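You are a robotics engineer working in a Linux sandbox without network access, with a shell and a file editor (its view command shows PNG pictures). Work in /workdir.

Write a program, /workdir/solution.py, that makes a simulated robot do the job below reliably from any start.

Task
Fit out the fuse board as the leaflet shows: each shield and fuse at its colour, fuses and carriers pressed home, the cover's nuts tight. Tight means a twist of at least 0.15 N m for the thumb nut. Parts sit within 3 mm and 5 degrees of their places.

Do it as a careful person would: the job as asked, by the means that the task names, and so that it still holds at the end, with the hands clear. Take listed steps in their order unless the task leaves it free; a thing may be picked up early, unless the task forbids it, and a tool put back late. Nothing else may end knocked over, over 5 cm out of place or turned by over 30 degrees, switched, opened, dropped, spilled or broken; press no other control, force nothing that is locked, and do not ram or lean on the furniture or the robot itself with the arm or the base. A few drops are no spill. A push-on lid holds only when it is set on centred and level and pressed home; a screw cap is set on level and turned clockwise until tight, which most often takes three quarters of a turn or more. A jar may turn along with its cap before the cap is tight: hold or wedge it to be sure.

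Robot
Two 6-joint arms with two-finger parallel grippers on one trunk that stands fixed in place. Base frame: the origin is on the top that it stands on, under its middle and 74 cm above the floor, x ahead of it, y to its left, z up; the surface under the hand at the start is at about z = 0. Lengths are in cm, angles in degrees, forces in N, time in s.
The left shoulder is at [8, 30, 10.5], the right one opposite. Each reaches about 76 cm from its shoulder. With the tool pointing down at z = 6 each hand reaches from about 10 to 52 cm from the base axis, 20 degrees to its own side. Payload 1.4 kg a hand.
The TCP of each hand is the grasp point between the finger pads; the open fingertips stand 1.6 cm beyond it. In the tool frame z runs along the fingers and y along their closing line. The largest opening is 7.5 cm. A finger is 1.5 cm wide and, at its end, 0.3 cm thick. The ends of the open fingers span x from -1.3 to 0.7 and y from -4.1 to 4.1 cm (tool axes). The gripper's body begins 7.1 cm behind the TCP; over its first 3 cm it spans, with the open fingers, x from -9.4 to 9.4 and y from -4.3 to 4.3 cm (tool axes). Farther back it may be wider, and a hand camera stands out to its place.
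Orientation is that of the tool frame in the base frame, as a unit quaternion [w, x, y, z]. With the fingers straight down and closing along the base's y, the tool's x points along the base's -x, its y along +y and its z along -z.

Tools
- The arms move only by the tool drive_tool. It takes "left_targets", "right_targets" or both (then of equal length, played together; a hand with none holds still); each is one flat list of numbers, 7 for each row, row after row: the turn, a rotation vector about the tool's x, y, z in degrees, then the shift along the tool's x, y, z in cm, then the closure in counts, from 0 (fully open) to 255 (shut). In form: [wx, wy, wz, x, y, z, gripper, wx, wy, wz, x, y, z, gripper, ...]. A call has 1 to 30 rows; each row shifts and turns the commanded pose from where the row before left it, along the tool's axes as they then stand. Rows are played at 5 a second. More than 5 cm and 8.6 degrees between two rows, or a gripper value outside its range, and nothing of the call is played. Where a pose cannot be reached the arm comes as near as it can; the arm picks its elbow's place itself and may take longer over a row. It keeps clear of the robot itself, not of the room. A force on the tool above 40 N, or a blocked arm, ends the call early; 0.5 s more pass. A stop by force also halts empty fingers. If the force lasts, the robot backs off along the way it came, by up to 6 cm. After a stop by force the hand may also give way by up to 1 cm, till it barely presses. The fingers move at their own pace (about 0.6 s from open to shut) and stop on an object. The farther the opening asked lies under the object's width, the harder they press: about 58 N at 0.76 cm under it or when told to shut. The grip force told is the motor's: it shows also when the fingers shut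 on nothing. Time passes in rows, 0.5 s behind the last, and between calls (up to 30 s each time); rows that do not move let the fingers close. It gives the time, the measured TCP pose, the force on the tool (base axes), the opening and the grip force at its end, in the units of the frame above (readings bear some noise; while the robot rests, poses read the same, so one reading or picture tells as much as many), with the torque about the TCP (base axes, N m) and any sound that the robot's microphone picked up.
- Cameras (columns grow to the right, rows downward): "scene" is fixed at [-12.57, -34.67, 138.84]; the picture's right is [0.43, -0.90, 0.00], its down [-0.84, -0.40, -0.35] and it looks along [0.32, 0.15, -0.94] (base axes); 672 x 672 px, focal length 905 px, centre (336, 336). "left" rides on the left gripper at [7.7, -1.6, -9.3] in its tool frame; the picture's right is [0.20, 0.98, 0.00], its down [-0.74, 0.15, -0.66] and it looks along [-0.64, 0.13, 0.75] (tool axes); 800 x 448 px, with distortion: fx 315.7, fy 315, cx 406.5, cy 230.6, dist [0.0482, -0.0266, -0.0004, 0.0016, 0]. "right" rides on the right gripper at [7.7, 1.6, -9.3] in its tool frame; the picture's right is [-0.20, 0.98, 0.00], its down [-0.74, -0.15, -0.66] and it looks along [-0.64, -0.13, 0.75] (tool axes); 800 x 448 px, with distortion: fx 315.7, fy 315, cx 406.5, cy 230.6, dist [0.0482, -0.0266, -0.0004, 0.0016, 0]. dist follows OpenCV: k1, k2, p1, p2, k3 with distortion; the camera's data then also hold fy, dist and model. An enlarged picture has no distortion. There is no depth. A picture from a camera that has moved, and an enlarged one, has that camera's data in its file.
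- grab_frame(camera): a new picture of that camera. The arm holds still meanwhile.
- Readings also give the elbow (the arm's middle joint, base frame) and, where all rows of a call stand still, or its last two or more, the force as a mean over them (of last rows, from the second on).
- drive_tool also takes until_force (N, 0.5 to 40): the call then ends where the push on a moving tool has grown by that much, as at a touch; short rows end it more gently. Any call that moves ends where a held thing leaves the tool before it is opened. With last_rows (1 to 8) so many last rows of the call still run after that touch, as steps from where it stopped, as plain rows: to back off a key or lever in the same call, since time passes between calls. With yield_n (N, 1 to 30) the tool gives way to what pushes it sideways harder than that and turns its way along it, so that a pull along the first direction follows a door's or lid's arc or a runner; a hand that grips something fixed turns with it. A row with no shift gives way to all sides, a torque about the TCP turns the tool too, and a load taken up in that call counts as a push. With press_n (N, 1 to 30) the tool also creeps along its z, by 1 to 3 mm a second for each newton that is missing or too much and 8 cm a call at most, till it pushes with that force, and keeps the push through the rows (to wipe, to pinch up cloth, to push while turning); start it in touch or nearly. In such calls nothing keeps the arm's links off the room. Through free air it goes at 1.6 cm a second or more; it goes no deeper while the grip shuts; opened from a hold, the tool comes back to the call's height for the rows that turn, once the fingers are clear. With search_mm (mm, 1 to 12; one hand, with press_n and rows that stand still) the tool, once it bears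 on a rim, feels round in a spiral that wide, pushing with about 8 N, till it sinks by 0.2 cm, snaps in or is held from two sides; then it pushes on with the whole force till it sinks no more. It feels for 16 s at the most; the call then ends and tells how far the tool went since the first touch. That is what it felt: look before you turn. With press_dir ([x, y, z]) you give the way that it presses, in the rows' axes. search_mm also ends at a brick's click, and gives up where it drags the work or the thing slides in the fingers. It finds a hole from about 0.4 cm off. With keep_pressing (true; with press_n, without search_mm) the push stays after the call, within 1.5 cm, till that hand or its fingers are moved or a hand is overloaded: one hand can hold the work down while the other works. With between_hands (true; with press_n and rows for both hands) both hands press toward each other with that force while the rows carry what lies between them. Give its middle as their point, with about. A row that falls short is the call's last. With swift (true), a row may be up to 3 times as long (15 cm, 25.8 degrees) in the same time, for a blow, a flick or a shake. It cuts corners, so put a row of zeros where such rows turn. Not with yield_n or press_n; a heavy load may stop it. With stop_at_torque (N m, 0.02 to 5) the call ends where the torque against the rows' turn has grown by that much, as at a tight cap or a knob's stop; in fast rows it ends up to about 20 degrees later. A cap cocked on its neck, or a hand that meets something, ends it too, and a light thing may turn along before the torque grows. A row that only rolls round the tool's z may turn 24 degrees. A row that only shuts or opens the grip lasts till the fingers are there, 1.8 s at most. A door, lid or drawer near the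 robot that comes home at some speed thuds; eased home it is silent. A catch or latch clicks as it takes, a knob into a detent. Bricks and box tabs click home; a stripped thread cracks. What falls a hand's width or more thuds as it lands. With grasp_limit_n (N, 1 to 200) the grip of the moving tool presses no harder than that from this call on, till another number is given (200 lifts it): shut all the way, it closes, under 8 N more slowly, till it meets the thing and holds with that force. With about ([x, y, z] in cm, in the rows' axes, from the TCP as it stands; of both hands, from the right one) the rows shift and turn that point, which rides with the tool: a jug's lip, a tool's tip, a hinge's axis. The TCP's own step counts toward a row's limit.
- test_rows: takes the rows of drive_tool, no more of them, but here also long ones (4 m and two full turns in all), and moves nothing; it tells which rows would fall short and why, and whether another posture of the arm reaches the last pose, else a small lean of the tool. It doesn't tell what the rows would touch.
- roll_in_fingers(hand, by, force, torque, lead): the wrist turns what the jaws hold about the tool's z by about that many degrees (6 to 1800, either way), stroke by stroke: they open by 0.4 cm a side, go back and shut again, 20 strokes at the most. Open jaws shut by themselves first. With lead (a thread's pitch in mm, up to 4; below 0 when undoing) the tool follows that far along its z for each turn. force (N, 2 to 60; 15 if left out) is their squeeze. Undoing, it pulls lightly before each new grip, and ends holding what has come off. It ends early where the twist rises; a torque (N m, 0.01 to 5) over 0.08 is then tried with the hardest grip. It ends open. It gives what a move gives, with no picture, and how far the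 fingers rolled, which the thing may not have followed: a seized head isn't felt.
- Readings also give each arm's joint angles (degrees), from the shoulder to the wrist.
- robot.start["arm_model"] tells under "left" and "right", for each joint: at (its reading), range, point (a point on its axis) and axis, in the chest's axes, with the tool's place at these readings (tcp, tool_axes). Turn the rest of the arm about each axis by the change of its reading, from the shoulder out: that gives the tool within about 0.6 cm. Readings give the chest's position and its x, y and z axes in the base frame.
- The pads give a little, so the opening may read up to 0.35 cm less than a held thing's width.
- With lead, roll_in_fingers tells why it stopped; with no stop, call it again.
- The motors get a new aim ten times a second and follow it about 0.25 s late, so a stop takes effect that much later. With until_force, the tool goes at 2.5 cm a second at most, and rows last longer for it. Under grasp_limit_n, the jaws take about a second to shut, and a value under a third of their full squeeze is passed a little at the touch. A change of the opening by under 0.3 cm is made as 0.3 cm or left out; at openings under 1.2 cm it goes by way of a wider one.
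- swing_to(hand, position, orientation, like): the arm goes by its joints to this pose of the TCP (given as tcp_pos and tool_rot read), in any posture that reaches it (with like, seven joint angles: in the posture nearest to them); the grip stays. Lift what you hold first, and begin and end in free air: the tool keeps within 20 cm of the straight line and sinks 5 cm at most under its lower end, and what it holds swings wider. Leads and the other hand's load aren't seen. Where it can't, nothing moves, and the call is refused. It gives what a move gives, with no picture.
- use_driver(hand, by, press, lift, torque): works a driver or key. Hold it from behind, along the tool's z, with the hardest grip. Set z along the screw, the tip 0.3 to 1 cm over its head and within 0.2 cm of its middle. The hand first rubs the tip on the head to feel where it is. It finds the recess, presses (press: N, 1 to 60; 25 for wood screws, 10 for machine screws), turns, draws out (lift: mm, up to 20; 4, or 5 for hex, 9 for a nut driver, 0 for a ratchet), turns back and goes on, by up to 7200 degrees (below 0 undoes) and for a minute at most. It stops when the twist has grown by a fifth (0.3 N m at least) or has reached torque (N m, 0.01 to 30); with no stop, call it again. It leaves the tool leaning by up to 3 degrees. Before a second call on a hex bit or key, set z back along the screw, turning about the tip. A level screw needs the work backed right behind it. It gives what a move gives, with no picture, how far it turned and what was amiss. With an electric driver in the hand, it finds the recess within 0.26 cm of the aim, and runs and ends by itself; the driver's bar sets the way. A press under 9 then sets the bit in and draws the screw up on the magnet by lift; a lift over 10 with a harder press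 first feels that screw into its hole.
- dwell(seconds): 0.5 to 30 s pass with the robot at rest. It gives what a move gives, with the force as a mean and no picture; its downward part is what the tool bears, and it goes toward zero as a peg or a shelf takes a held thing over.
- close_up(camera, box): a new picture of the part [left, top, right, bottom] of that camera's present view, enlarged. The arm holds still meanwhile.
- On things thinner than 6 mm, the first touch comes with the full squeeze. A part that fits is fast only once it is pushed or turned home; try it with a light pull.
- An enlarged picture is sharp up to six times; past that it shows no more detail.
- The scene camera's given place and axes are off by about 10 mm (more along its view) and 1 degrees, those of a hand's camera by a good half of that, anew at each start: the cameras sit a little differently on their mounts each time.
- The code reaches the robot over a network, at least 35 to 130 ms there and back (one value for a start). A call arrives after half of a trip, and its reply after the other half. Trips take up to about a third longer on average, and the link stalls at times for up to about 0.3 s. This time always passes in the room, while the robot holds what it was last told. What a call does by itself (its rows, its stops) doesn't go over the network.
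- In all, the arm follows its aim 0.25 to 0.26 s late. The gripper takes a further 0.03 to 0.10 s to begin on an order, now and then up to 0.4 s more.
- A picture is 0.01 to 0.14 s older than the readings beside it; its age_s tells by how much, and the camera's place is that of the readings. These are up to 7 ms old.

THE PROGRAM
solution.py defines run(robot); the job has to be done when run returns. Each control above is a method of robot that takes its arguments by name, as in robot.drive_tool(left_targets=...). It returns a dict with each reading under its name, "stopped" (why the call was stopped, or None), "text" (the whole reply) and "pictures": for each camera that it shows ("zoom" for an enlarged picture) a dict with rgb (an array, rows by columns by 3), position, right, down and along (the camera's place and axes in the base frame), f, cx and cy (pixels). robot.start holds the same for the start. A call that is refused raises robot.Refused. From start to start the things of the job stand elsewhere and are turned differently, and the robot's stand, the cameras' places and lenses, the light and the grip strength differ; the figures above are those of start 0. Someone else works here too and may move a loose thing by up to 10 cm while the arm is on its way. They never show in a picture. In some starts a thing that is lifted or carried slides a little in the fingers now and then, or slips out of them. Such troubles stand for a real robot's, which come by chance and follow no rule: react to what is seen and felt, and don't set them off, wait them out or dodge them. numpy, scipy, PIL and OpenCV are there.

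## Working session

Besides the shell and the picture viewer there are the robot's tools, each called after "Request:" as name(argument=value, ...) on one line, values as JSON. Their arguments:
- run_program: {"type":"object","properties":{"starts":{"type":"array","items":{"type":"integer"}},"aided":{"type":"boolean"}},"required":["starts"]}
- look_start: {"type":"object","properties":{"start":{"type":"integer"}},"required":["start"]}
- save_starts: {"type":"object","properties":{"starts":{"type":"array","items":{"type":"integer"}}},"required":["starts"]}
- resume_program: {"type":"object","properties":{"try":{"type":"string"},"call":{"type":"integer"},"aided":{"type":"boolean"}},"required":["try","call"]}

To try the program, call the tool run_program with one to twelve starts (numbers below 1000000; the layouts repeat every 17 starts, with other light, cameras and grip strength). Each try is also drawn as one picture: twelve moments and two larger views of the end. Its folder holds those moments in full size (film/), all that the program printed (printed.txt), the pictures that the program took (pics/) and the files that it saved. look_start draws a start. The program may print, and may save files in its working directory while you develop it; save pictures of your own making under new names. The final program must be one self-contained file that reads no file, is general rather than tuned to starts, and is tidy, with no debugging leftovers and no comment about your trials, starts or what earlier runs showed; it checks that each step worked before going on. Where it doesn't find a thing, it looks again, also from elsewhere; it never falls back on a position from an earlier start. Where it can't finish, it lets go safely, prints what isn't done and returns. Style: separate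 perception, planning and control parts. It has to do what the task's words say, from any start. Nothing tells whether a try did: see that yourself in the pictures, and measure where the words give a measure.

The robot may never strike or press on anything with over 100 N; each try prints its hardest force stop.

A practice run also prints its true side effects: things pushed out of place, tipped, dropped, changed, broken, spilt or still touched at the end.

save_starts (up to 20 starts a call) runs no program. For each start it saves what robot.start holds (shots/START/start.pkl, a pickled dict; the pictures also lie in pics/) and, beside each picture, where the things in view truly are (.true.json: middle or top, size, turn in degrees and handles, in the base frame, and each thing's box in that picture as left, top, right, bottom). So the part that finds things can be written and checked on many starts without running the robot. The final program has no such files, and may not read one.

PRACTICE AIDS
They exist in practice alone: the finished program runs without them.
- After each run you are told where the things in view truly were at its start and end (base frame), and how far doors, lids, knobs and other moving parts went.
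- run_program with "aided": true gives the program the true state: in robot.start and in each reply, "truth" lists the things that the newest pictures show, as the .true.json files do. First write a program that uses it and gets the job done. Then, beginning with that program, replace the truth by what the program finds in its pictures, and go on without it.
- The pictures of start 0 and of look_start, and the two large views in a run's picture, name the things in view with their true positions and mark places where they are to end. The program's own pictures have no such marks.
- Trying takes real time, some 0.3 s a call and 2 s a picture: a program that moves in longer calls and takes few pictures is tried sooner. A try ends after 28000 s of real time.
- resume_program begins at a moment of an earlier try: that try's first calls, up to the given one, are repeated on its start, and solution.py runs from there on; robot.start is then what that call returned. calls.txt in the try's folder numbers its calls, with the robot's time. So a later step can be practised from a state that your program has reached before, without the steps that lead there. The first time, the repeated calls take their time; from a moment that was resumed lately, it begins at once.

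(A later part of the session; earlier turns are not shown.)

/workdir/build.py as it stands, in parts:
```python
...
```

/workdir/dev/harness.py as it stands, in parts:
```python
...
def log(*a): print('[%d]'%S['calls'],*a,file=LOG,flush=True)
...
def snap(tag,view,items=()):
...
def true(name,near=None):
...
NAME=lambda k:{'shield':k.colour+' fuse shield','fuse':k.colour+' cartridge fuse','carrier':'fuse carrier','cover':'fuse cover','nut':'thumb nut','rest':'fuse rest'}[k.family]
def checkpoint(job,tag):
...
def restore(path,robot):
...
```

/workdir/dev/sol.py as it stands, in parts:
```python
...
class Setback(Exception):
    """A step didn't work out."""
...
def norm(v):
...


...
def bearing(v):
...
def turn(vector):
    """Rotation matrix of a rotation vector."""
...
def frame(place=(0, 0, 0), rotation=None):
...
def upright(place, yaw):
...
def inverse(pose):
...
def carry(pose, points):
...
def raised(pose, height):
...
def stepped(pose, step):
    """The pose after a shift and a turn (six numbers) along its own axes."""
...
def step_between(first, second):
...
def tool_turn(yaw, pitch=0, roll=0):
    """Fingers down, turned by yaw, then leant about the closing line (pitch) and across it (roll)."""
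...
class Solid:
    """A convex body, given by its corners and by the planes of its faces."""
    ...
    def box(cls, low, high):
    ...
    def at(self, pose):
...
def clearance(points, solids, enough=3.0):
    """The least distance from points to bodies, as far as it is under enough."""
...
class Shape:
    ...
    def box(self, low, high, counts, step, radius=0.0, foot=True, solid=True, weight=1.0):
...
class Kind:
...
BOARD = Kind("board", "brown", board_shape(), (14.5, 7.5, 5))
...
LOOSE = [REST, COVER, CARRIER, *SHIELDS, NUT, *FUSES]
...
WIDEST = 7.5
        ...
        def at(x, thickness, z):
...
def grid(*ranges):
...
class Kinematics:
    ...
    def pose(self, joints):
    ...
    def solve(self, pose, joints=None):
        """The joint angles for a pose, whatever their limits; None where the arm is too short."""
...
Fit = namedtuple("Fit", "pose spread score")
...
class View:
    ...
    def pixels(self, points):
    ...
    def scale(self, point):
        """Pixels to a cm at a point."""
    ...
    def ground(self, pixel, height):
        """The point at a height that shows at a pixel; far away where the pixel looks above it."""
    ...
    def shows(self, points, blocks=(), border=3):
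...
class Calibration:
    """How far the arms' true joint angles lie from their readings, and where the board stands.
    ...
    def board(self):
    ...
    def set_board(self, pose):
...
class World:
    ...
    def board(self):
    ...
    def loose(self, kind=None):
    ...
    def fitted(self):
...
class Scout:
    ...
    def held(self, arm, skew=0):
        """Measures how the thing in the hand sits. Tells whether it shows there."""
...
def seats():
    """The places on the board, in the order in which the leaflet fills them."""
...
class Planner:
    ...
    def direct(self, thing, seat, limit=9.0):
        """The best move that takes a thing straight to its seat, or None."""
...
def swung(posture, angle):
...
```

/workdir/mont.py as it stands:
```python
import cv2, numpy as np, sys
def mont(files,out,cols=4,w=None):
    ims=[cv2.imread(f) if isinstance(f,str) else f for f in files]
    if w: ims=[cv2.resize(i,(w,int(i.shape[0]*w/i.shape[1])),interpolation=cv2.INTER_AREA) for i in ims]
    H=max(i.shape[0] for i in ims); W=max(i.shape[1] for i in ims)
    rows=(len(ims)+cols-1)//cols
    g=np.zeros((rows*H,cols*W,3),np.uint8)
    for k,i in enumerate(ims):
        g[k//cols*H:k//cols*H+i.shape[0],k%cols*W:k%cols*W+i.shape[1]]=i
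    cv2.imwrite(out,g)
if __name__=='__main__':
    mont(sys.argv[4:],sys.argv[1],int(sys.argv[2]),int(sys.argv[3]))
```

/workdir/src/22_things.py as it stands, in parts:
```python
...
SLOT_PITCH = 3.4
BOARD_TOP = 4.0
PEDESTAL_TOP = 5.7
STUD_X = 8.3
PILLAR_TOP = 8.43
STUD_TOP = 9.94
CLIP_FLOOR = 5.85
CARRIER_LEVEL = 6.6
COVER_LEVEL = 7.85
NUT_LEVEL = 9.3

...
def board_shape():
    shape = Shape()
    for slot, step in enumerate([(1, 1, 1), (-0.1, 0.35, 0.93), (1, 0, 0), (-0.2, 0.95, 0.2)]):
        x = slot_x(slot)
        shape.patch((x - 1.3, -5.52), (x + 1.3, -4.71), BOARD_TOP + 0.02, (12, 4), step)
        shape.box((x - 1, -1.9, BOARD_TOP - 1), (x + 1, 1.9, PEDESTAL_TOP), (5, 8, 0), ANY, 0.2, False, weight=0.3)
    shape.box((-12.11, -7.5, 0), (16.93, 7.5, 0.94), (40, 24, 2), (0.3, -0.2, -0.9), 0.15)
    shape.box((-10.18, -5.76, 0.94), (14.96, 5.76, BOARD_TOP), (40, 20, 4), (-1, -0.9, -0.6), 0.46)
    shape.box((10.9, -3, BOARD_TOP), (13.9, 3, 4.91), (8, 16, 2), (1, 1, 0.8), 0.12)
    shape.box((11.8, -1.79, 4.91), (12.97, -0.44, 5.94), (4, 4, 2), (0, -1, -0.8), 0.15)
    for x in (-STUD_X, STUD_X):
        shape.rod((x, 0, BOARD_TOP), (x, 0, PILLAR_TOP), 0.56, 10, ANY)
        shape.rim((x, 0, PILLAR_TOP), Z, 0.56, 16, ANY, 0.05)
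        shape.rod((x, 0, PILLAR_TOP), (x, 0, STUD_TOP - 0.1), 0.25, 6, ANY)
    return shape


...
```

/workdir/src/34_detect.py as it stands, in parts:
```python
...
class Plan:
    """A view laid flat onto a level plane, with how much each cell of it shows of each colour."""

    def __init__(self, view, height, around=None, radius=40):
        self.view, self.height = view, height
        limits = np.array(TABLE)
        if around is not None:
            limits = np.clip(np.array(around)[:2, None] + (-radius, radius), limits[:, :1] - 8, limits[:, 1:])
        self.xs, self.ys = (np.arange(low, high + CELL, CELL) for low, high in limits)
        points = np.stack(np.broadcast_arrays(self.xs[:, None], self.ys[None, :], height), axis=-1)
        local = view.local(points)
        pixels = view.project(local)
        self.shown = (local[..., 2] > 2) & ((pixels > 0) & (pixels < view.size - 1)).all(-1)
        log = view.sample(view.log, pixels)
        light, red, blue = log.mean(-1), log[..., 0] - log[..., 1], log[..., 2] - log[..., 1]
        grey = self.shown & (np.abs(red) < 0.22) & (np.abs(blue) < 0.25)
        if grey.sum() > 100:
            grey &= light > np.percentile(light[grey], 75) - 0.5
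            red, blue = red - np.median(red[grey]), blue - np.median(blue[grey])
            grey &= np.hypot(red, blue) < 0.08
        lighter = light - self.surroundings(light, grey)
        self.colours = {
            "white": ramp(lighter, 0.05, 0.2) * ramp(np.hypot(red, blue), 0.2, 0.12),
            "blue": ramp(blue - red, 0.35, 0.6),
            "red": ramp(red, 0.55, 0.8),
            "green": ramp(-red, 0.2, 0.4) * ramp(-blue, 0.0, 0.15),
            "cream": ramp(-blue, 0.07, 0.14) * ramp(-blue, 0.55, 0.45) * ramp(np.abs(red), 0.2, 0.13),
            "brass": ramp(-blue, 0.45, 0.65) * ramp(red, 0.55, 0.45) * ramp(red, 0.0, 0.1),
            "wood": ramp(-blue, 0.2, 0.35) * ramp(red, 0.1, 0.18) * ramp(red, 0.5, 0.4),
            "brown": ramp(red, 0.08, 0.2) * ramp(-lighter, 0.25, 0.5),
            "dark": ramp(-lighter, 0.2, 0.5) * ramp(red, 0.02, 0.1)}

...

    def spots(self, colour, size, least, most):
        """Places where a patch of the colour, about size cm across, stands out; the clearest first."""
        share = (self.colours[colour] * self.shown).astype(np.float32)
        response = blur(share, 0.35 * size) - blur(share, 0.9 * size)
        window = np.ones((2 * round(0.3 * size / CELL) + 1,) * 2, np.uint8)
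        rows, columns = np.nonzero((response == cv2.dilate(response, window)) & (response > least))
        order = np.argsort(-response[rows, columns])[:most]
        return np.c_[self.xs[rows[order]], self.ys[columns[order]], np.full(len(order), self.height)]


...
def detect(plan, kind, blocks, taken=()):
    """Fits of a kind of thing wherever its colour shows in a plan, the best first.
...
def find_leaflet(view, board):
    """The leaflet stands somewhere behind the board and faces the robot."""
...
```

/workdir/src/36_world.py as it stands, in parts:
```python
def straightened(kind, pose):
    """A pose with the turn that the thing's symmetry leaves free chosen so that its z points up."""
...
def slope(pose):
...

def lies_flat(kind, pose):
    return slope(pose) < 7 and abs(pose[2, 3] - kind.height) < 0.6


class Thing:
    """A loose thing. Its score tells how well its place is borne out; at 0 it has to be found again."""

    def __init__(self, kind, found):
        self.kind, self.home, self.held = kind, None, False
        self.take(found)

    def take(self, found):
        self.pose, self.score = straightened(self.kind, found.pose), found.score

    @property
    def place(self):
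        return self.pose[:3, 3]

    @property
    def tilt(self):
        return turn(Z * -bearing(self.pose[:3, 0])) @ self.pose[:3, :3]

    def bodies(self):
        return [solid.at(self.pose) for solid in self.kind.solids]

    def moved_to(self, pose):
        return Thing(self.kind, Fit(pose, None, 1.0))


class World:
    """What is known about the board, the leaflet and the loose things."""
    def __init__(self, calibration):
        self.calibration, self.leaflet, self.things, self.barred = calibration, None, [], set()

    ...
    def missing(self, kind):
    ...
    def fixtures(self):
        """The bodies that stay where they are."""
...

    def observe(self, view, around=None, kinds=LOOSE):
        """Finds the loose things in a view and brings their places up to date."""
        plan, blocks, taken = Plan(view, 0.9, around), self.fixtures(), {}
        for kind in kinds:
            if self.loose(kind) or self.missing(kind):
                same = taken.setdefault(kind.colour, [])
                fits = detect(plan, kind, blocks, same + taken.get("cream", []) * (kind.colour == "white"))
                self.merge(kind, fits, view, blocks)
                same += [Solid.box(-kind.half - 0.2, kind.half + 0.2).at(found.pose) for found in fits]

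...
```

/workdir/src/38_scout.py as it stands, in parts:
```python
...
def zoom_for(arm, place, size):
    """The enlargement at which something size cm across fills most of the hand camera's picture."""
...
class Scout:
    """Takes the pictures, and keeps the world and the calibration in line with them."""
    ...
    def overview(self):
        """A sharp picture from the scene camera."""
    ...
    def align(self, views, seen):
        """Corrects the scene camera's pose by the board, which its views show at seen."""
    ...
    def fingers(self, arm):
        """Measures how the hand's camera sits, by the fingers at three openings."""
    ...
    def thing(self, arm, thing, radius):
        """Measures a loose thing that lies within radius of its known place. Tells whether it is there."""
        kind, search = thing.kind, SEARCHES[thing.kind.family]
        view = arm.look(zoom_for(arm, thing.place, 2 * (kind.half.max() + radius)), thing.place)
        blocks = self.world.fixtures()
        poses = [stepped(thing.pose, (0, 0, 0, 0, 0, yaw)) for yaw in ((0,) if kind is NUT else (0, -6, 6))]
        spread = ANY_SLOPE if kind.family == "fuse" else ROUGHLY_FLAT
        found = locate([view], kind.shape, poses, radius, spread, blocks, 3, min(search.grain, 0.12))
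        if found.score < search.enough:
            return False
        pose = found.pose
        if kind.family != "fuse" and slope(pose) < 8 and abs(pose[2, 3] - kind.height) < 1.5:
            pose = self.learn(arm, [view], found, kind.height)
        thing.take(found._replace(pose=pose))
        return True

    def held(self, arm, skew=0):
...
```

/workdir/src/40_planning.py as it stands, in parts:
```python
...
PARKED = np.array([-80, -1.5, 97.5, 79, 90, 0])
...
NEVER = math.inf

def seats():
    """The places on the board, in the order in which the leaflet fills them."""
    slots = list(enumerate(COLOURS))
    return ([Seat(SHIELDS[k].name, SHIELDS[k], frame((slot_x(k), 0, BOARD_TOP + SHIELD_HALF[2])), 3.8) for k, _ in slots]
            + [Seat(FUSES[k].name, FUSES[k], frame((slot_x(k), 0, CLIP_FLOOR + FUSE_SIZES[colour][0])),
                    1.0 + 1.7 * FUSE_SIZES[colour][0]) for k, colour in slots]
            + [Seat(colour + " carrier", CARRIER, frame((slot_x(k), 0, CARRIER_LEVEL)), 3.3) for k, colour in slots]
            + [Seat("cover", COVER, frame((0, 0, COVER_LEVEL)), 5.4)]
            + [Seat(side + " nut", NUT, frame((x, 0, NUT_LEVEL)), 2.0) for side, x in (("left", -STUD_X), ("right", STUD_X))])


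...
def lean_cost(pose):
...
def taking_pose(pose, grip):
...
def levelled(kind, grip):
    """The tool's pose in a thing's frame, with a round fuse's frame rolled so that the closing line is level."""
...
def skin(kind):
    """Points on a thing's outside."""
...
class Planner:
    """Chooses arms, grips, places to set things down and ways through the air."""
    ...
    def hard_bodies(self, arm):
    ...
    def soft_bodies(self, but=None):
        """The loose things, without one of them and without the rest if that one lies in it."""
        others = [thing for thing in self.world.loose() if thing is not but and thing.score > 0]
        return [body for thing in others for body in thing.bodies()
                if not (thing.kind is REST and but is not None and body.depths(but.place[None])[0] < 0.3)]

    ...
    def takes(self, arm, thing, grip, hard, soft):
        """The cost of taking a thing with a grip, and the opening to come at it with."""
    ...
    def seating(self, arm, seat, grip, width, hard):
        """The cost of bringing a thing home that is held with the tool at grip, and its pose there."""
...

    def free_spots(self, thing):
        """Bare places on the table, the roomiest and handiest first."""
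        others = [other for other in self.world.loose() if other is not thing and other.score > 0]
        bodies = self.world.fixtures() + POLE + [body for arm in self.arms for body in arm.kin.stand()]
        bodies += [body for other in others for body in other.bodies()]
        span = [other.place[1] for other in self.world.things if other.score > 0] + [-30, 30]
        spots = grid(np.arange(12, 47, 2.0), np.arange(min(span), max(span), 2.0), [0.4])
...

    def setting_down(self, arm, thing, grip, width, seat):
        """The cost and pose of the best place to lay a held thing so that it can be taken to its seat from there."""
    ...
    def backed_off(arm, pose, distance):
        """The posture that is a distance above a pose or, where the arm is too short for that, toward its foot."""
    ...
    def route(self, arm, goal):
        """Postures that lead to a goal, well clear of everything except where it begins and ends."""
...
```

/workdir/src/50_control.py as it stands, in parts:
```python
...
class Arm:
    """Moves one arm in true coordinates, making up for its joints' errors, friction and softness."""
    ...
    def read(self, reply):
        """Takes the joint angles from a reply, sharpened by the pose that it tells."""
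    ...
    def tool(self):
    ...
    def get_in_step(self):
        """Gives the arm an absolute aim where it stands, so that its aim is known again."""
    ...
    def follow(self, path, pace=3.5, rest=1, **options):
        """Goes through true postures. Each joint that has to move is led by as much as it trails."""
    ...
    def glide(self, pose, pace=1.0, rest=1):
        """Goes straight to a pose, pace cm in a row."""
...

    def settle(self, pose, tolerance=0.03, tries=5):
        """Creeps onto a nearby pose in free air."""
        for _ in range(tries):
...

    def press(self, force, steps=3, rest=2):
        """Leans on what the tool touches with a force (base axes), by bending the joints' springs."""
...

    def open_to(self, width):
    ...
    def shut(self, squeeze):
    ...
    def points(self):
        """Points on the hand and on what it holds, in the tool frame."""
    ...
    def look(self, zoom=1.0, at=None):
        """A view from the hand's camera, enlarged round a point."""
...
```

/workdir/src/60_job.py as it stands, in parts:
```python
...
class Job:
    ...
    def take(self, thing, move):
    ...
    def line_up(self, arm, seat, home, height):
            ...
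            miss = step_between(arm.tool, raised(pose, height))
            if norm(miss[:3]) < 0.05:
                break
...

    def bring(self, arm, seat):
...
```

```bash
cd /workdir; python3 - <<'E'
p='/workdir/src/22_things.py'; s=open(p).read()
for a,b in [("BOARD_TOP = 4.0","BOARD_TOP = 4.2"),("PEDESTAL_TOP = 5.7","PEDESTAL_TOP = 5.9"),("PILLAR_TOP = 8.43","PILLAR_TOP = 8.63"),("STUD_TOP = 9.94","STUD_TOP = 10.14"),
 ("CLIP_FLOOR = 5.85","CLIP_FLOOR = 6.05"),("CARRIER_LEVEL = 6.6","CARRIER_LEVEL = 6.8"),("COVER_LEVEL = 7.85","COVER_LEVEL = 8.05"),("NUT_LEVEL = 9.3","NUT_LEVEL = 9.5"),
 ("(-12.11, -7.5, 0), (16.93, 7.5, 0.94)","(-12.11, -7.5, 0.1), (16.93, 7.5, 1.14)"),("(-10.18, -5.76, 0.94)","(-10.18, -5.76, 1.14)"),("(13.9, 3, 4.91)","(13.9, 3, 5.11)"),("(11.8, -1.79, 4.91), (12.97, -0.44, 5.94)","(11.8, -1.79, 5.11), (12.97, -0.44, 6.14)")]:
    assert a in s,a; s=s.replace(a,b)
open(p,'w').write(s)
p='/workdir/src/50_control.py'; s=open(p).read()
s=s.replace("tolerance=0.03, tries=5","tolerance=0.05, tries=3"); open(p,'w').write(s)
p='/workdir/src/60_job.py'; s=open(p).read()
s=s.replace("norm(miss[:3]) < 0.05","norm(miss[:3]) < 0.1"); open(p,'w').write(s)
E
cat > dev/e_2.py <<'E'
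from harness import *
def run(robot):
    job=restore('/workdir/runs/016_start30/cp_shields.pkl',robot); W=job.world; P=job.planner
    for t in W.fitted(): t.home=raised(t.home,.2)
    for seat in seats()[4:8]:
        log('==',seat.name)
        thing=W.loose(seat.kind)[0]; move=P.direct(thing,seat); arm=move.arm
        job.take(thing,move); home=job.bring(arm,seat); pose=job.line_up(arm,seat,home,seat.entry)
        for h in np.arange(seat.entry-.25,-.5,-.25):
            arm.glide(raised(pose,h),.3); log('h %.2f'%h,'miss',arm.tool[:3,3]-raised(pose,h)[:3,3],'F',arm.force)
            if arm.tool[2,3]-pose[2,3]-h>.3: break
        snap('touch',arm.look(3,carry(W.board,home[:3,3]))); log('true',true(NAME(seat.kind)))
        for f in (4,8,12,18,25):
            arm.press(-Z*f); log('press',f,'at',arm.tool[:3,3]-pose[:3,3],'F',arm.force,'w',arm.opening)
        snap('pressed',arm.look(3,carry(W.board,home[:3,3]))); log('true',true(NAME(seat.kind)))
        arm.press(-Z*0); job.scout.held(arm); arm.open_to(arm.opening+.7); arm.held=None; thing.held=False; thing.home=home
        arm.glide(raised(arm.tool,3)); job.scout.board(arm,seat.home[:3,3]); log('true',true(NAME(seat.kind)),carry(W.board,home[:3,3]))
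    checkpoint(job,'fuses')
E
python3 build.py e_2; python3 lint.py; tail -2 runs/016_start30/calls.txt
```

```text
229 231.3 s close_up
230 231.4 s close_up
```

Request:
resume_program(try="016_start30", call=230, aided=true)

```text
start 30: the program ran to its end; ended at 243 s after 6 calls; force stops 0; side effects: none; picture: runs/017_start30/film.png
truly, at the start (base frame, cm): white fuse shield middle [34.3, -2.3, 0.5], turned 114.0 degrees; blue fuse shield middle [38.8, -13.6, 0.5], turned -92.0 degrees; red fuse shield middle [44.2, 5.6, 0.5], turned -83.0 degrees; green fuse shield middle [43.0, -3.3, 0.5], turned 97.0 degrees; fuse cover middle [34.9, -62.8, 2.6], turned -91.0 degrees; white cartridge fuse middle [41.7, -8.2, 0.3], turned 40.0 degrees; blue cartridge fuse middle [11.5, -7.9, 0.5], turned 126.0 degrees; red cartridge fuse middle [21.2, 8.4, 0.6], turned 73.0 degrees; green cartridge fuse middle [31.4, -8.0, 0.8], turned -23.0 degrees; fuse carrier middle [12.4, -43.4, 1.6], turned -162.0 degrees; fuse carrier middle [17.8, -54.8, 1.6], turned -13.0 degrees; fuse carrier middle [24.3, -58.7, 1.6], turned -12.0 degrees; fuse carrier middle [26.5, -73.0, 1.6], turned 113.0 degrees; thumb nut middle [33.1, 22.3, 0.7], turned 140.0 degrees; thumb nut middle [18.4, 13.0, 0.7], turned 28.0 degrees; fuse board leaflet middle [58.6, -38.3, 13.3], turned -107.0 degrees
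truly, at the end (base frame, cm): blue fuse shield middle [32.5, -28.3, 4.7], turned 90.0 degrees; red fuse shield middle [32.6, -31.8, 4.7], turned -90.0 degrees; green fuse shield middle [32.5, -35.1, 4.7], turned -90.0 degrees; fuse cover middle [34.9, -62.8, 2.6], turned -91.0 degrees; white cartridge fuse middle [34.4, -13.4, 0.3], turned 39.0 degrees; blue cartridge fuse middle [11.5, -7.9, 0.5], turned 126.0 degrees; red cartridge fuse middle [21.2, 8.4, 0.6], turned 73.0 degrees; green cartridge fuse middle [31.4, -8.0, 0.8], turned -23.0 degrees; fuse carrier middle [12.4, -43.4, 1.6], turned -162.0 degrees; fuse carrier middle [17.8, -54.8, 1.6], turned -13.0 degrees; fuse carrier middle [24.3, -58.7, 1.6], turned -12.0 degrees; fuse carrier middle [26.5, -73.0, 1.6], turned 113.0 degrees; thumb nut middle [33.1, 22.3, 0.7], turned 140.0 degrees; thumb nut middle [18.4, 13.0, 0.7], turned 28.0 degrees; fuse rest middle [17.0, -7.1, 1.2], turned -121.0 degrees; fuse board leaflet middle [58.6, -38.3, 13.3], turned -107.0 degrees
CRASH Setback('not there') [('run', 24), ('run', 9), ('take', 1635)]
```

```bash
cd /workdir; grep -v "board r" runs/017_start30/log.txt | cut -c1-150;  python3 mont.py v/a.png 4 480 runs/017_start30/dbg/*{touch,pressed}* $(ls runs/017_start30/dbg/*held* | head -8)
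```

```text
[230] == white fusels: cannot access 'runs/017_start30/dbg/*held*': No such file or directory
[ WARN:0@0.006] global loadsave.cpp:275 findDecoder imread_('runs/017_start30/dbg/*touch*'): can't open/read file: check file path/integrity
[ WARN:0@0.006] global loadsave.cpp:275 findDecoder imread_('runs/017_start30/dbg/*pressed*'): can't open/read file: check file path/integrity
Traceback (most recent call last):
  File "/workdir/mont.py", line 12, in <module>
    mont(sys.argv[4:],sys.argv[1],int(sys.argv[2]),int(sys.argv[3]))
    ~~~~^^^^^^^^^^^^^^^^^^^^^^^^^^^^^^^^^^^^^^^^^^^^^^^^^^^^^^^^^^^^
  File "/workdir/mont.py", line 4, in mont
    if w: ims=[cv2.resize(i,(w,int(i.shape[0]*w/i.shape[1])),interpolation=cv2.INTER_AREA) for i in ims]
                                   ^^^^^^^
AttributeError: 'NoneType' object has no attribute 'shape'
```

```bash
cd /workdir; python3 - <<'E'
p='/workdir/src/36_world.py'; s=open(p).read()
a=s.index("def lies_flat"); b=s.index("class Thing")
s=s[:a]+'''def grounded(kind, found, view):
    """A fit that is moved along its line of sight till the thing lies on the table, unless it clearly doesn't."""
    pose = straightened(kind, found.pose)
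    far = norm(pose[:3, 3] - view.eye) > 60
    if slope(pose) < (12 if far else 7):
        pose = upright(pose[:3, 3], bearing(pose[:3, 0]))
    height = kind.half @ np.abs(pose[2, :3])
    if far or abs(pose[2, 3] - height) < (0.6 if kind.family == "fuse" else 1.5):
        pose = frame(view.ground(view.pixels(pose[:3, 3]), height), pose[:3, :3])
    return found._replace(pose=pose)


'''+s[b:]
a=s.index("    def observe(self")
s=s[:a]+'''    def known(self, kind=None):
        return [thing for thing in self.loose(kind) if thing.score > 0]

    def burden(self, thing):
        """A fuse that lies on top of a thing, or None."""
        for other in self.known():
            if other.kind.family == "fuse" and thing.kind.family != "fuse" and other.place[2] > thing.place[2]:
                if (np.abs(carry(inverse(thing.pose), other.place)[:2]) < thing.kind.half[:2] + 0.2).all():
                    return other
        return None

    def observe(self, view, around=None, radius=None, kinds=LOOSE):
        """Finds the loose things in a view, or within radius of a place, and brings their poses up to date."""
        plan, blocks, taken = Plan(view, 0.9, around, radius), self.fixtures(), {}
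        for kind in kinds:
            if self.loose(kind) or self.missing(kind):
                same = taken.setdefault(kind.colour, [])
                fits = detect(plan, kind, blocks, same + taken.get("cream", []) * (kind.colour == "white"))
                self.merge(kind, [grounded(kind, found, view) for found in fits], plan, blocks)
                same += [Solid.box(-kind.half - 0.2, kind.half + 0.2).at(found.pose) for found in fits]

    def merge(self, kind, fits, plan, blocks):
        known = self.loose(kind)
        while known and fits:
            thing, index = min(itertools.product(known, range(len(fits))),
                               key=lambda pair: norm(pair[0].place - fits[pair[1]].pose[:3, 3]))
            if norm(thing.place - fits[index].pose[:3, 3]) > 4.5:
                break
            found = fits.pop(index)
            if found.score > thing.score - 0.15:
                thing.take(found)
            known.remove(thing)
        for thing in known:
            if plan.covers(thing.place, kind.half.max() + 1.5, blocks):
                thing.score = min(thing.score, 0.2)
        for found in fits:
            weakest = min(known, key=lambda thing: thing.score, default=None)
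            if sum(thing.kind is kind for thing in self.things) < kind.count:
                self.things.append(Thing(kind, found))
            elif weakest is not None and (weakest.score < found.score - 0.1 or kind.count == 1 and found.score > 0.85):
                weakest.take(found)
                known.remove(weakest)
'''
open(p,'w').write(s)
p='/workdir/src/34_detect.py'; s=open(p).read()
s=s.replace("def __init__(self, view, height, around=None, radius=40):","def __init__(self, view, height, around=None, radius=None):")
s=s.replace('''    def spots(self''','''    def covers(self, place, reach, blocks):
        """Whether all within reach of a place shows clearly."""
        corners = place + grid((-reach, reach), (-reach, reach), [0])
        within = (corners[:, :2] > (self.xs[0], self.ys[0])).all() and (corners[:, :2] < (self.xs[-1], self.ys[-1])).all()
        return within and self.view.scale(place) > 11 and self.view.shows(corners, blocks, 12).all()

    def spots(self''')
open(p,'w').write(s)
p='/workdir/src/38_scout.py'; s=open(p).read()
s=s.replace('''        thing.take(found._replace(pose=pose))
        return True
''','''        pose = straightened(kind, pose)
        thing.take(found._replace(pose=upright(pose[:3, 3], bearing(pose[:3, 0])) if slope(pose) < 4 else pose))
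        return True

    def surroundings(self, arm, place, radius):
        """Looks for loose things within radius of a place."""
        self.world.observe(arm.look(zoom_for(arm, place, 1.6 * radius), place), place, radius)

    def everything(self, arm):
        """Looks for loose things in all that the hand's camera shows, quarter by quarter."""
        for across, down in itertools.product((-0.6, 0.6), (-0.35, 0.35)):
            view = arm.look(1.7, carry(arm.tool @ arm.mount, np.array([across, down, 1]) * 20))
            self.world.observe(view, view.eye, 40)
''')
open(p,'w').write(s)
p='/workdir/src/40_planning.py'; s=open(p).read()
s=s.replace("others = [thing for thing in self.world.loose() if thing is not but and thing.score > 0]","others = [thing for thing in self.world.known() if thing is not but]")
s=s.replace("others = [other for other in self.world.loose() if other is not thing and other.score > 0]","others = [other for other in self.world.known() if other is not thing]")
s=s.replace('''    def free_spots(self''','''    def choose(self, things, seat):
        """The thing to take next, and how: straight to its seat if that can be done, else to lay it elsewhere."""
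        for plan in (lambda thing: [self.direct(thing, seat)] if seat else [], self.fetches):
            options = [(thing, move) for thing in things for move in plan(thing) if move]
            if options:
                return min(options, key=lambda option: option[1].cost + 12 * max(0, 0.8 - option[0].score))
        self.world.barred.clear()
        raise Setback("no hand can take the %s" % things[0].kind.name)

    def still_good(self, thing, move):
        """Whether a move is about as good as it was, now that more is known."""
        cost = self.takes(move.arm, thing, move.grip, self.hard_bodies(move.arm), self.soft_bodies(thing))[0]
        return cost + lean_cost(thing.pose @ move.grip.pose) < move.cost + 1.0

    def free_spots(self''')
s=s.replace('''def seats():''','''def swung(angle):
    """The parked posture, swung about the arm's foot; 0 is straight ahead and more is inward."""
    return np.r_[angle, PARKED[1:]]


def lookout(arm, azimuth, radius, yaw):
    """A posture high over the table from which the hand's camera looks outward, turned by yaw."""
    place = arm.kin.foot + turn(Z * azimuth) @ X * radius + Z * 17
    return arm.kin.solve(frame(place, tool_turn(azimuth + yaw, -6)))


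def seats():''')
open(p,'w').write(s)
E
cat > src/60_job.py <<'E'

# ======================================================================================
# The job
# ======================================================================================

SQUEEZE = 40
READY = 2.2
ATTEMPTS = 10


class Job:
    """Goes through the leaflet's steps, checks each one, and tries again where one goes wrong."""

    def __init__(self, robot):
        self.robot, calibration = robot, Calibration()
        self.arms = [Arm(robot, side, calibration) for side in ("left", "right")]
        self.world = World(calibration)
        self.scout = Scout(robot, self.world, self.arms)
        self.planner = Planner(self.world, self.arms)

    @property
    def holder(self):
        return next((arm for arm in self.arms if arm.held), None)

    def go(self, arm, goal):
        if np.abs(arm.posture - goal).max() > 1.5:
            for posture in self.planner.route(arm, goal):
                arm.follow([posture], 2.5 if arm.held else 3.5)

    def travel(self, arm, goal):
        """Parks the other arm, then takes this one to a posture."""
        if goal is None:
            raise Setback("the %s arm doesn't reach that far" % arm.side)
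        for other in self.arms:
            if other is not arm and np.abs(other.posture - PARKED).max() > 10:
                self.go(other, PARKED)
        self.go(arm, goal)

    # Finding things

    def survey(self):
        for arm in self.arms:
            arm.get_in_step()
            arm.follow([swung(0), PARKED], rest=2)
            self.scout.fingers(arm)
        views = [self.scout.overview()]
        for arm in self.arms:
            arm.follow([swung(35)])
        views.append(self.scout.overview())
        found = max((found for view in views for found in detect(Plan(view, 3.5), BOARD, [])), key=lambda each: each.score)
        self.world.calibration.set_board(found.pose)
        arm, other = sorted(self.arms, key=lambda each: norm(found.pose[:3, 3] - each.kin.foot))
        other.follow([PARKED])
        arm.open_to(WIDEST)
        towards = found.pose[:3, 3] - arm.kin.foot
        for aside, yaw, doubt in ((0, 0, 4), (-22, 50, 1.5), (22, -50, 1.5)):
            arm.follow([lookout(arm, bearing(towards) + aside, np.clip(norm(towards) - 8, 18, 27), yaw)], rest=2)
            self.scout.board(arm, doubt=doubt)
        self.scout.align(views, found.pose)
        self.world.leaflet = max((find_leaflet(view, self.world.board) for view in views), key=lambda each: each.score).pose
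        for view in views:
            self.world.observe(view)

    def searches(self, near):
        """Looks for loose things from one place after another, beginning round a place where one was."""
        for arm in self.arms:
            if near is not None and norm(arm.tool[:3, 3] - near) < 25:
                self.scout.everything(arm)
                yield
        for angle in (-80, 35):
            for arm in self.arms:
                self.go(arm, swung(angle))
            self.world.observe(self.scout.overview())
            yield
        for arm in sorted(self.arms, key=lambda each: -each.kin.foot[1] if near is None else norm(each.kin.foot - near)):
            for azimuth, radius, yaw in ((65, 19, -85), (5, 19, -85), (-50, 22, 0), (-65, 19, 85), (-5, 19, 85), (50, 22, 0), (0, 22, 0)):
                self.travel(arm, lookout(arm, azimuth, radius, yaw))
                self.scout.everything(arm)
                yield

    def find(self, kind):
        """The loose things of a kind; searches if none is known."""
        lost = self.world.loose(kind)
        searches = self.searches(lost[0].place if lost else None)
        while not any(thing.score > 0.2 for thing in self.world.loose(kind)):
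            if next(searches, "done"):
                raise Setback("the %s can't be found" % kind.name)
        return [thing for thing in self.world.loose(kind) if thing.score > 0.2]

    # Taking things and laying them down

    def fetch(self, seat):
        """Takes a thing for a seat, or first the fuse that lies on it."""
        thing, move = self.planner.choose(self.find(seat.kind), seat)
        for lap in range(4):
            arm = move.arm
            self.travel(arm, self.planner.backed_off(arm, taking_pose(thing.pose, move.grip), 6.5))
            arm.open_to(move.opening)
            expected = thing.place
            self.scout.surroundings(arm, thing.place, thing.kind.half.max() + 6)
            if not self.scout.thing(arm, thing, 1.5):
                thing.score = 0
                raise Setback("the %s isn't where it was" % thing.kind.name)
            burden = self.world.burden(thing)
            if burden:
                thing, move = self.planner.choose([burden], None)
            elif lap < 2 and not self.planner.still_good(thing, move):
                thing, move = self.planner.choose([thing], seat if thing.kind is seat.kind else None)
            elif norm(thing.place - expected) < 2.5:
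                return self.take(thing, move)

    def take(self, thing, move):
        arm = move.arm
        for _ in range(4):
            ready = raised(taking_pose(thing.pose, move.grip), READY)
            if norm(step_between(arm.tool, ready)[:3]) < 0.25:
                break
            arm.glide(ready, 1.5)
            if not self.scout.thing(arm, thing, 0.8):
                thing.score = 0
                raise Setback("the %s has gone" % thing.kind.name)
        pose = taking_pose(thing.pose, move.grip)
        arm.glide(pose, 0.7)
        arm.settle(pose, 0.07, 2)
        hold = inverse(arm.tool) @ stepped(thing.pose, (0, 0, 0, 0, 0, move.grip.skew))
        arm.shut(SQUEEZE)
        if not -0.4 < arm.opening - move.grip.width < 0.3 + 0.06 * abs(move.grip.skew):
            arm.open_to(move.opening)
            arm.glide(ready)
            raise Setback("the fingers didn't shut on the %s as they should" % thing.kind.name)
        arm.held, arm.hold, thing.held = thing, hold, True
        arm.glide(ready, 0.6)
        if not self.scout.held(arm, move.grip.skew):
            raise Setback("the %s doesn't show in the hand" % thing.kind.name)

    def let_go(self, arm, play, lift):
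        thing, pose = arm.held, arm.tool @ arm.hold
        arm.open_to(arm.opening + play)
        thing.take(Fit(pose, None, 0.9))
        arm.held, thing.held = None, False
        arm.glide(raised(arm.tool, lift), 0.7)
        return thing

    def lay_down(self, arm):
        """Lays the held thing on a bare place from which it can be taken to its seat."""
        thing = arm.held
        seat = next(seat for seat in seats() if seat.kind is thing.kind and seat.name not in self.world.filled)
        for _ in range(3):
            cost, pose = self.planner.setting_down(arm, thing, inverse(arm.hold), arm.opening, seat)
            if pose is None:
                raise Setback("there is no place to lay the %s" % thing.kind.name)
            self.travel(arm, self.planner.backed_off(arm, pose @ levelled(thing.kind, inverse(arm.hold)), 6.5))
            self.scout.surroundings(arm, pose[:3, 3], thing.kind.half.max() + 5)
            if clearance(carry(pose, skin(thing.kind)), self.planner.soft_bodies()) > 0.5:
                break
        self.scout.held(arm)
        pose = pose @ levelled(thing.kind, inverse(arm.hold))
        pose = raised(pose, -carry(pose, arm.points())[:, 2].min())
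        arm.glide(raised(pose, 1.2), 1.2)
        arm.lower(raised(pose, -0.8))
        self.let_go(arm, 1.0, READY)

    # Fitting things

    def line_up(self, arm, seat, home, height):
        for lap in range(4):
            board = self.scout.board(arm, seat.home[:3, 3])
            self.scout.held(arm)
            pose = board @ home @ levelled(seat.kind, inverse(arm.hold))
            miss = step_between(arm.tool, raised(pose, height))
            if norm(miss[:3]) < 0.1:
                break
            arm.settle(raised(pose, height))
        return pose

    def bring(self, arm, seat):
        grip = inverse(arm.hold)
        cost, home = self.planner.seating(arm, seat, grip, arm.opening, self.planner.hard_bodies(arm))
        if cost == NEVER:
            return None
        self.travel(arm, arm.kin.solve(raised(home @ levelled(seat.kind, grip), seat.entry + 0.6)))
        return inverse(self.world.board) @ home

    def recover(self):
        """Gets the arms back under control, and notes a thing that has left the hand."""
        for arm in self.arms:
            if not arm.in_step:
                arm.get_in_step()
            if arm.held and (arm.opening < 0.25 or not self.scout.held(arm)):
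                self.let_go(arm, 1.0, 0).score = 0

    def ready(self, seat):
        """Goes on till a thing for the seat hangs over it; gives the arm and the thing's pose on the board."""
        for _ in range(ATTEMPTS):
            try:
                arm = self.holder
                if arm is None:
                    self.fetch(seat)
                    arm = self.holder
                if arm is not None:
                    home = self.bring(arm, seat) if arm.held.kind is seat.kind else None
                    if home is not None:
                        return arm, home
                    self.lay_down(arm)
            except Setback as setback:
                print(setback)
                self.recover()
        raise Setback("gave up")
E
python3 - <<'E'
p='/workdir/src/50_control.py'; s=open(p).read()
s=s.replace('''    def press(self''','''    def lower(self, pose, stride=0.4):
        """Sinks straight to a pose, unless something holds the tool up. Tells how far above the pose it stays."""
        height = self.tool[2, 3] - pose[2, 3]
        for level in np.linspace(height, 0, 2 + int(abs(height) / stride))[1:]:
            self.glide(raised(pose, level), 0.4)
            if self.tool[2, 3] - pose[2, 3] - level > 0.3:
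                break
        return self.tool[2, 3] - pose[2, 3]

    def press(self''')
open(p,'w').write(s)
p='/workdir/src/36_world.py'; s=open(p).read()
s=s.replace("self.calibration, self.leaflet, self.things, self.barred = calibration, None, [], set()","self.calibration, self.leaflet, self.things = calibration, None, []\n        self.filled, self.barred = {}, set()")
open(p,'w').write(s)
p='/workdir/dev/e_2.py'; s=open(p).read()
s=s.replace("""        thing=W.loose(seat.kind)[0]; move=P.direct(thing,seat); arm=move.arm
        job.take(thing,move); home=job.bring(arm,seat); pose""","""        arm,home=job.ready(seat); thing=arm.held; pose""").replace("    for t in W.fitted()","    W.filled={}\n    for t in W.fitted()")
open(p,'w').write(s)
p='/workdir/dev/harness.py'; s=open(p).read()
s+='''
sol.print=lambda *a: log('!!',*a)
_obs=World.observe
def obs(self,view,*a,**k):
    before={t:(t.place.copy(),t.score) for t in self.things}; t0=time.time(); _obs(self,view,*a,**k)
    ch=['%s %s %.2f'%(t.kind.name,t.place.round(1).tolist(),t.score) for t in self.loose() if t not in before or norm(before[t][0]-t.place)>1 or abs(before[t][1]-t.score)>.3]
    snap('observe',view,[(t.kind.shape,t.pose,()) for t in self.known()]); log('   observe %.1fs'%(time.time()-t0),'; '.join(ch))
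World.observe=obs
_choose=Planner.choose
def choose(self,*a):
    t,m=_choose(self,*a); log('   choose',t.kind.name,t.place,m.arm.side,'cost %.1f'%m.cost,'open %.1f'%m.opening,'skew',m.grip.skew,'lean %.0f'%(180-slope(t.pose@m.grip.pose)),'direct' if m.goal is not None else 'relay'); return t,m
Planner.choose=choose
'''
open(p,'w').write(s)
E
python3 build.py e_2; python3 lint.py
```

```text
(no output)
```

Request:
resume_program(try="016_start30", call=230, aided=true)

```text
start 30: the program ran to its end; ended at 859 s after 337 calls; force stops 0; side effects: none; picture: runs/018_start30/film.png
truly, at the start (base frame, cm): white fuse shield middle [34.3, -2.3, 0.5], turned 114.0 degrees; blue fuse shield middle [38.8, -13.6, 0.5], turned -92.0 degrees; red fuse shield middle [44.2, 5.6, 0.5], turned -83.0 degrees; green fuse shield middle [43.0, -3.3, 0.5], turned 97.0 degrees; fuse cover middle [34.9, -62.8, 2.6], turned -91.0 degrees; white cartridge fuse middle [41.7, -8.2, 0.3], turned 40.0 degrees; blue cartridge fuse middle [11.5, -7.9, 0.5], turned 126.0 degrees; red cartridge fuse middle [21.2, 8.4, 0.6], turned 73.0 degrees; green cartridge fuse middle [31.4, -8.0, 0.8], turned -23.0 degrees; fuse carrier middle [12.4, -43.4, 1.6], turned -162.0 degrees; fuse carrier middle [17.8, -54.8, 1.6], turned -13.0 degrees; fuse carrier middle [24.3, -58.7, 1.6], turned -12.0 degrees; fuse carrier middle [26.5, -73.0, 1.6], turned 113.0 degrees; thumb nut middle [33.1, 22.3, 0.7], turned 140.0 degrees; thumb nut middle [18.4, 13.0, 0.7], turned 28.0 degrees; fuse board leaflet middle [58.6, -38.3, 13.3], turned -107.0 degrees
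truly, at the end (base frame, cm): white fuse shield middle [32.6, -24.9, 4.7], turned -90.0 degrees; blue fuse shield middle [32.5, -28.3, 4.7], turned 90.0 degrees; red fuse shield middle [32.6, -31.8, 4.7], turned -90.0 degrees; green fuse shield middle [32.5, -35.1, 4.7], turned -90.0 degrees; fuse cover middle [34.9, -62.8, 2.6], turned -91.0 degrees; white cartridge fuse middle [32.5, -24.9, 7.0], turned -90.0 degrees; blue cartridge fuse middle [22.5, 2.7, 0.5], turned -123.0 degrees; green cartridge fuse middle [31.4, -8.0, 0.8], turned -23.0 degrees; fuse carrier middle [12.4, -43.4, 1.6], turned -162.0 degrees; fuse carrier middle [17.8, -54.8, 1.6], turned -13.0 degrees; fuse carrier middle [24.3, -58.7, 1.6], turned -12.0 degrees; fuse carrier middle [26.5, -73.0, 1.6], turned 113.0 degrees; thumb nut middle [18.4, 13.0, 0.7], turned 28.0 degrees; fuse rest middle [17.0, -7.1, 1.2], turned -121.0 degrees
CRASH Setback('gave up') [('run', 24), ('run', 9), ('ready', 1862)]
```

```bash
cd /workdir; grep -v "board r" runs/018_start30/log.txt | cut -c1-150;  python3 mont.py v/a.png 4 480 runs/018_start30/dbg/*{touch,pressed}* $(ls runs/018_start30/dbg/*held* | head -8)
```

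```text
[230] == white fuse
[230]    choose white fuse [41.45 -7.27 -0.16] right cost 0.0 open 2.2 skew 0 lean 2 direct
[236]    observe 0.1s white fuse [34.4, -12.9, 0.3] 0.87
[237]    thing r 0.90 [ 34.74 -13.     0.73] slope 5.5 yaw 42.9 
[241]    observe 0.2s green fuse [31.3, -7.6, 0.8] 0.85
[242]    thing r 0.89 [ 34.39 -12.96   0.35] slope 4.4 yaw 40.0 
[244]    thing r 0.90 [ 34.44 -13.08   0.67] slope 5.4 yaw 39.5 
[246]    thing r 0.89 [ 34.41 -13.11   0.65] slope 5.6 yaw 39.5 
[250]    held r 0.80 [ 34.43 -12.87   2.87] slope 4.4 yaw 38.6 grip [ -0.01  -0.24   1.36   1.04   1.1  -90.78] w 0.53
[259]    held r 0.77 [ 32.4  -24.17   8.44] slope 0.3 yaw -89.6 grip [ -0.01  -0.23   1.33   0.93   0.97 -91.04] w 0.53
[265]    held r 0.77 [ 32.67 -24.28   7.98] slope 0.6 yaw -89.2 grip [ -0.01  -0.24   1.35   1.06   1.1  -90.83] w 0.53
[271]    held r 0.80 [ 32.39 -24.26   7.97] slope 0.5 yaw -89.7 grip [ -0.01  -0.23   1.33   0.88   0.94 -91.04] w 0.53
[277]    held r 0.77 [ 32.51 -24.22   7.94] slope 0.3 yaw -89.3 grip [ -0.01  -0.23   1.33   0.87   0.91 -91.27] w 0.53
[281] h 1.29 miss [-0.03 -0.06  0.04] F [-0.1  0.4  0.5]
[282] h 1.04 miss [-0.12 -0.01  0.  ] F [1.7 0.  0.3]
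[283] h 0.79 miss [-0.08  0.02  0.06] F [1.8 0.1 0.9]
[284] h 0.54 miss [-0.03 -0.03  0.1 ] F [0.9 0.  3.2]
[285] h 0.29 miss [-0.02 -0.03  0.35] F [ 2.8 -0.3  5.5]
[286] true [([32.5, -25.0, 7.1], -93.0, [0.6, 2.3, 0.6])]
[287] press 4 at [-0.01 -0.04  0.61] F [-0.04 -1.17  8.49] w 0.53
[288] press 8 at [ 0.   -0.02  0.58] F [ 0.52 -1.44 12.8 ] w 0.53
[289] press 12 at [-0.01 -0.01  0.56] F [ 1.1  -1.28 15.96] w 0.53
[290] press 18 at [ 0.01 -0.02  0.51] F [ 0.49 -1.21 22.42] w 0.53
[291] press 25 at [-0.1  -0.05  0.34] F [ 0.66 -1.44 28.17] w 0.53
[292] true [([32.5, -25.0, 7.1], -93.0, [0.6, 2.3, 0.6])]
[294]    held r 0.84 [ 32.42 -24.32   6.96] slope 0.2 yaw -88.3 grip [ -0.01  -0.21   1.31   0.99   1.06 -90.09] w 0.53
[298] true [([32.5, -24.9, 7.0], -90.0, [0.6, 2.3, 0.6])] [ 32.44 -24.25   6.37]
[298] == blue fuse
[298]    choose blue fuse [11.31 -7.42 -0.61] left cost 5.7 open 1.6 skew 0 lean 21 relay
[305]    observe 0.5s rest [16.5, -7.9, 1.1] 0.95; blue fuse [11.0, -8.8, 0.5] 0.80
[306]    thing l 0.85 [10.95 -8.79  0.52] slope 1.2 yaw 128.0 
[306]    choose blue fuse [10.95 -8.79  0.52] left cost 4.6 open 1.6 skew 0 lean 10 relay
[309]    observe 0.8s 
[310]    thing l 0.92 [10.97 -8.79  0.28] slope 2.0 yaw 128.6 
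[312]    thing l 0.94 [10.77 -8.53  0.31] slope 2.2 yaw 128.2 
[314]    thing l 0.95 [10.74 -8.58  0.35] slope 2.0 yaw 128.2 
[316]    thing l 0.95 [10.75 -8.58  0.32] slope 2.1 yaw 128.1 
[318]    thing l 0.93 [10.75 -8.53  0.26] slope 2.2 yaw 128.2 
[324]    held l 0.89 [10.84 -8.49  2.47] slope 1.7 yaw 128.9 grip [  0.02   0.3    1.13   6.57   6.58 -89.28] w 0.92
[326]    observe 0.1s 
[327]    held l 0.89 [11.94  0.39  6.83] slope 0.4 yaw -159.9 grip [  0.02   0.29   1.14   6.48   6.48 -89.28] w 0.92
[336]    choose blue fuse [11.98  0.29  0.27] left cost 0.0 open 2.6 skew 0 lean 0 relay
[339]    observe 0.0s 
[340]    thing l 0.91 [12.27  0.06  0.13] slope 0.9 yaw 20.1 
[340]    choose blue fuse [12.27  0.06  0.13] left cost 0.0 open 2.6 skew 0 lean 0 relay
[342]    observe 0.1s 
[343]    thing l 0.91 [12.28  0.06  0.12] slope 0.9 yaw 20.1 
[345]    thing l 0.89 [12.12  0.16  0.24] slope 0.4 yaw 20.2 
[351]    held l 0.82 [12.05  0.3   2.41] slope 0.6 yaw 21.5 grip [-0.01 -0.15  1.22 -0.68  0.77 90.97] w 0.92
[354]    observe 0.2s red fuse [20.9, 7.8, 0.6] 0.90
[355]    held l 0.82 [19.91  4.41  6.98] slope 0.1 yaw -80.3 grip [-0.01 -0.14  1.21 -0.31  0.36 90.62] w 0.92
[362]    choose blue fuse [19.95  4.42  0.52] left cost 0.0 open 2.6 skew 0 lean 0 relay
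[365]    observe 1.0s 
[366]    thing l 0.92 [20.26  4.2   0.32] slope 3.6 yaw 100.0 
[369]    thing l 0.89 [20.01  4.13  0.11] slope 1.1 yaw 100.0 
[371]    thing l 0.88 [19.98  4.16  0.12] slope 1.1 yaw 100.1 
[377]    held l 0.82 [19.86  4.3   2.37] slope 0.3 yaw 100.5 grip [-0.01 -0.06  1.18  0.09  0.13 90.43] w 0.90
[380]    observe 0.5s 
[381]    held l 0.82 [11.93  0.36  7.02] slope 0.1 yaw 0.1 grip [-0.01 -0.06  1.18  0.1   0.17 90.45] w 0.90
[390]    choose blue fuse [11.94  0.46  0.3 ] left cost 0.0 open 2.6 skew 0 lean 0 relay
[393]    observe 0.6s 
[394]    thing l 0.93 [12.27  0.35  0.14] slope 1.2 yaw -0.0 
[396]    thing l 0.88 [12.07  0.49  0.29] slope 0.9 yaw 0.0 
[402]    held l 0.82 [11.95  0.68  2.51] slope 0.2 yaw 0.3 grip [-0.01 -0.08  1.11 -0.32  0.44 90.45] w 0.92
[405]    observe 0.1s 
[406]    held l 0.79 [21.97  2.36  7.04] slope 0.3 yaw 60.4 grip [-0.01 -0.07  1.12 -0.16  0.29 90.61] w 0.92
[415]    choose blue fuse [22.01  2.29  0.11] left cost 0.0 open 2.6 skew 0 lean 0 relay
[418]    observe 0.2s 
[419]    thing l 0.94 [22.22  2.1  -0.07] slope 1.0 yaw 59.9 
[421]    thing l 0.89 [22.05  2.09  0.02] slope 0.5 yaw 59.9 
[427]    held l 0.82 [21.65  2.38  2.03] slope 0.8 yaw 60.7 grip [-0.01 -0.33  1.19  0.33 -0.01 90.69] w 0.90
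[430]    observe 0.1s 
[431]    held l 0.84 [11.91  0.21  6.97] slope 0.2 yaw 20.0 grip [-0.01 -0.33  1.19  0.27  0.06 90.47] w 0.90
[440]    choose blue fuse [11.92  0.56  0.26] left cost 0.0 open 2.6 skew 0 lean 0 relay
[443]    observe 0.1s 
[444]    thing l 0.93 [12.25  0.43  0.05] slope 0.8 yaw 19.7 
[446]    thing l 0.91 [12.07  0.54  0.22] slope 0.4 yaw 19.7 
[452]    held l 0.81 [12.17  0.5   2.45] slope 1.0 yaw 20.3 grip [-0.02  0.02  1.12 -0.97  0.69 90.75] w 0.92
[456]    observe 0.7s 
[457]    held l 0.84 [25.98  2.38  7.18] slope 0.2 yaw -0.0 grip [-0.01  0.01  1.11 -1.01  0.72 90.48] w 0.92
[466]    choose blue fuse [26.02  2.35  0.18] left cost 0.0 open 2.6 skew 0 lean 0 relay
[469]    observe 1.0s 
[470]    thing l 0.91 [26.62  2.36 -0.02] slope 2.4 yaw -0.0 
[472]    thing l 0.89 [26.43  2.39  0.09] slope 2.0 yaw 0.0 
[478]    held l 0.79 [26.46  2.56  2.24] slope 0.1 yaw 0.6 grip [-0.01 -0.11  1.13 -0.06  0.28 90.42] w 0.92
[482]    observe 0.2s 
[483]    held l 0.79 [11.88  0.26  7.2 ] slope 0.3 yaw 20.0 grip [-0.01 -0.11  1.13  0.05  0.23 90.51] w 0.92
[492]    choose blue fuse [11.96  0.31  0.31] left cost 0.0 open 2.6 skew 0 lean 0 relay
[495]    observe 0.1s 
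[496]    thing l 0.92 [12.3   0.23  0.06] slope 0.9 yaw 19.6 
[498]    thing l 0.90 [12.08  0.29  0.21] slope 0.4 yaw 19.6 
[504]    held l 0.84 [12.04  0.59  2.52] slope 0.3 yaw 20.3 grip [-0.01 -0.3   1.11 -0.23  0.21 90.6 ] w 0.92
[507]    observe 0.2s 
[508]    held l 0.82 [21.97  2.38  7.03] slope 0.1 yaw 60.2 grip [-0.01 -0.3   1.11 -0.18  0.2  90.56] w 0.92
[517]    choose blue fuse [21.94  2.38  0.1 ] left cost 0.0 open 2.6 skew 0 lean 0 relay
[520]    observe 0.2s 
[521]    thing l 0.94 [22.2   2.3  -0.11] slope 0.9 yaw 59.8 
[523]    thing l 0.89 [22.    2.36  0.03] slope 0.6 yaw 60.0 
[525]    thing l 0.86 [22.01  2.33  0.03] slope 0.5 yaw 59.9 
[531]    held l 0.82 [21.58  2.65  2.12] slope 0.7 yaw 60.0 grip [-0.02 -0.39  1.32  0.31 -0.49 90.32] w 0.90
[534]    observe 0.1s 
[535]    held l 0.85 [11.96  0.21  7.  ] slope 0.1 yaw 19.5 grip [-0.02 -0.39  1.31  0.32 -0.47 90.38] w 0.90
[543]    choose blue fuse [11.95  0.32  0.25] left cost 0.0 open 2.6 skew 0 lean 0 relay
[546]    observe 0.1s 
[547]    thing l 0.92 [12.26  0.2   0.1 ] slope 1.0 yaw 19.7 
[549]    thing l 0.89 [12.13  0.31  0.26] slope 0.6 yaw 19.8 
[555]    held l 0.82 [12.15  0.41  2.5 ] slope 1.0 yaw 20.3 grip [-0.02 -0.08  1.13 -0.76  0.49 90.62] w 0.90
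[558]    observe 0.2s 
[559]    held l 0.79 [21.94  2.24  7.07] slope 0.4 yaw 60.0 grip [-0.02 -0.08  1.14 -0.71  0.48 90.59] w 0.90
```

```bash
cd /workdir; d=runs/018_start30/dbg; python3 mont.py v/a.png 3 660 $d/0246* $d/0277*held* $d/*touch* $d/*pressed* $(ls $d/0298* | tail -1) $d/0345* $d/0351* $(ls $d/0276* | tail -1) $d/0306*
```

```text
(no output)
```

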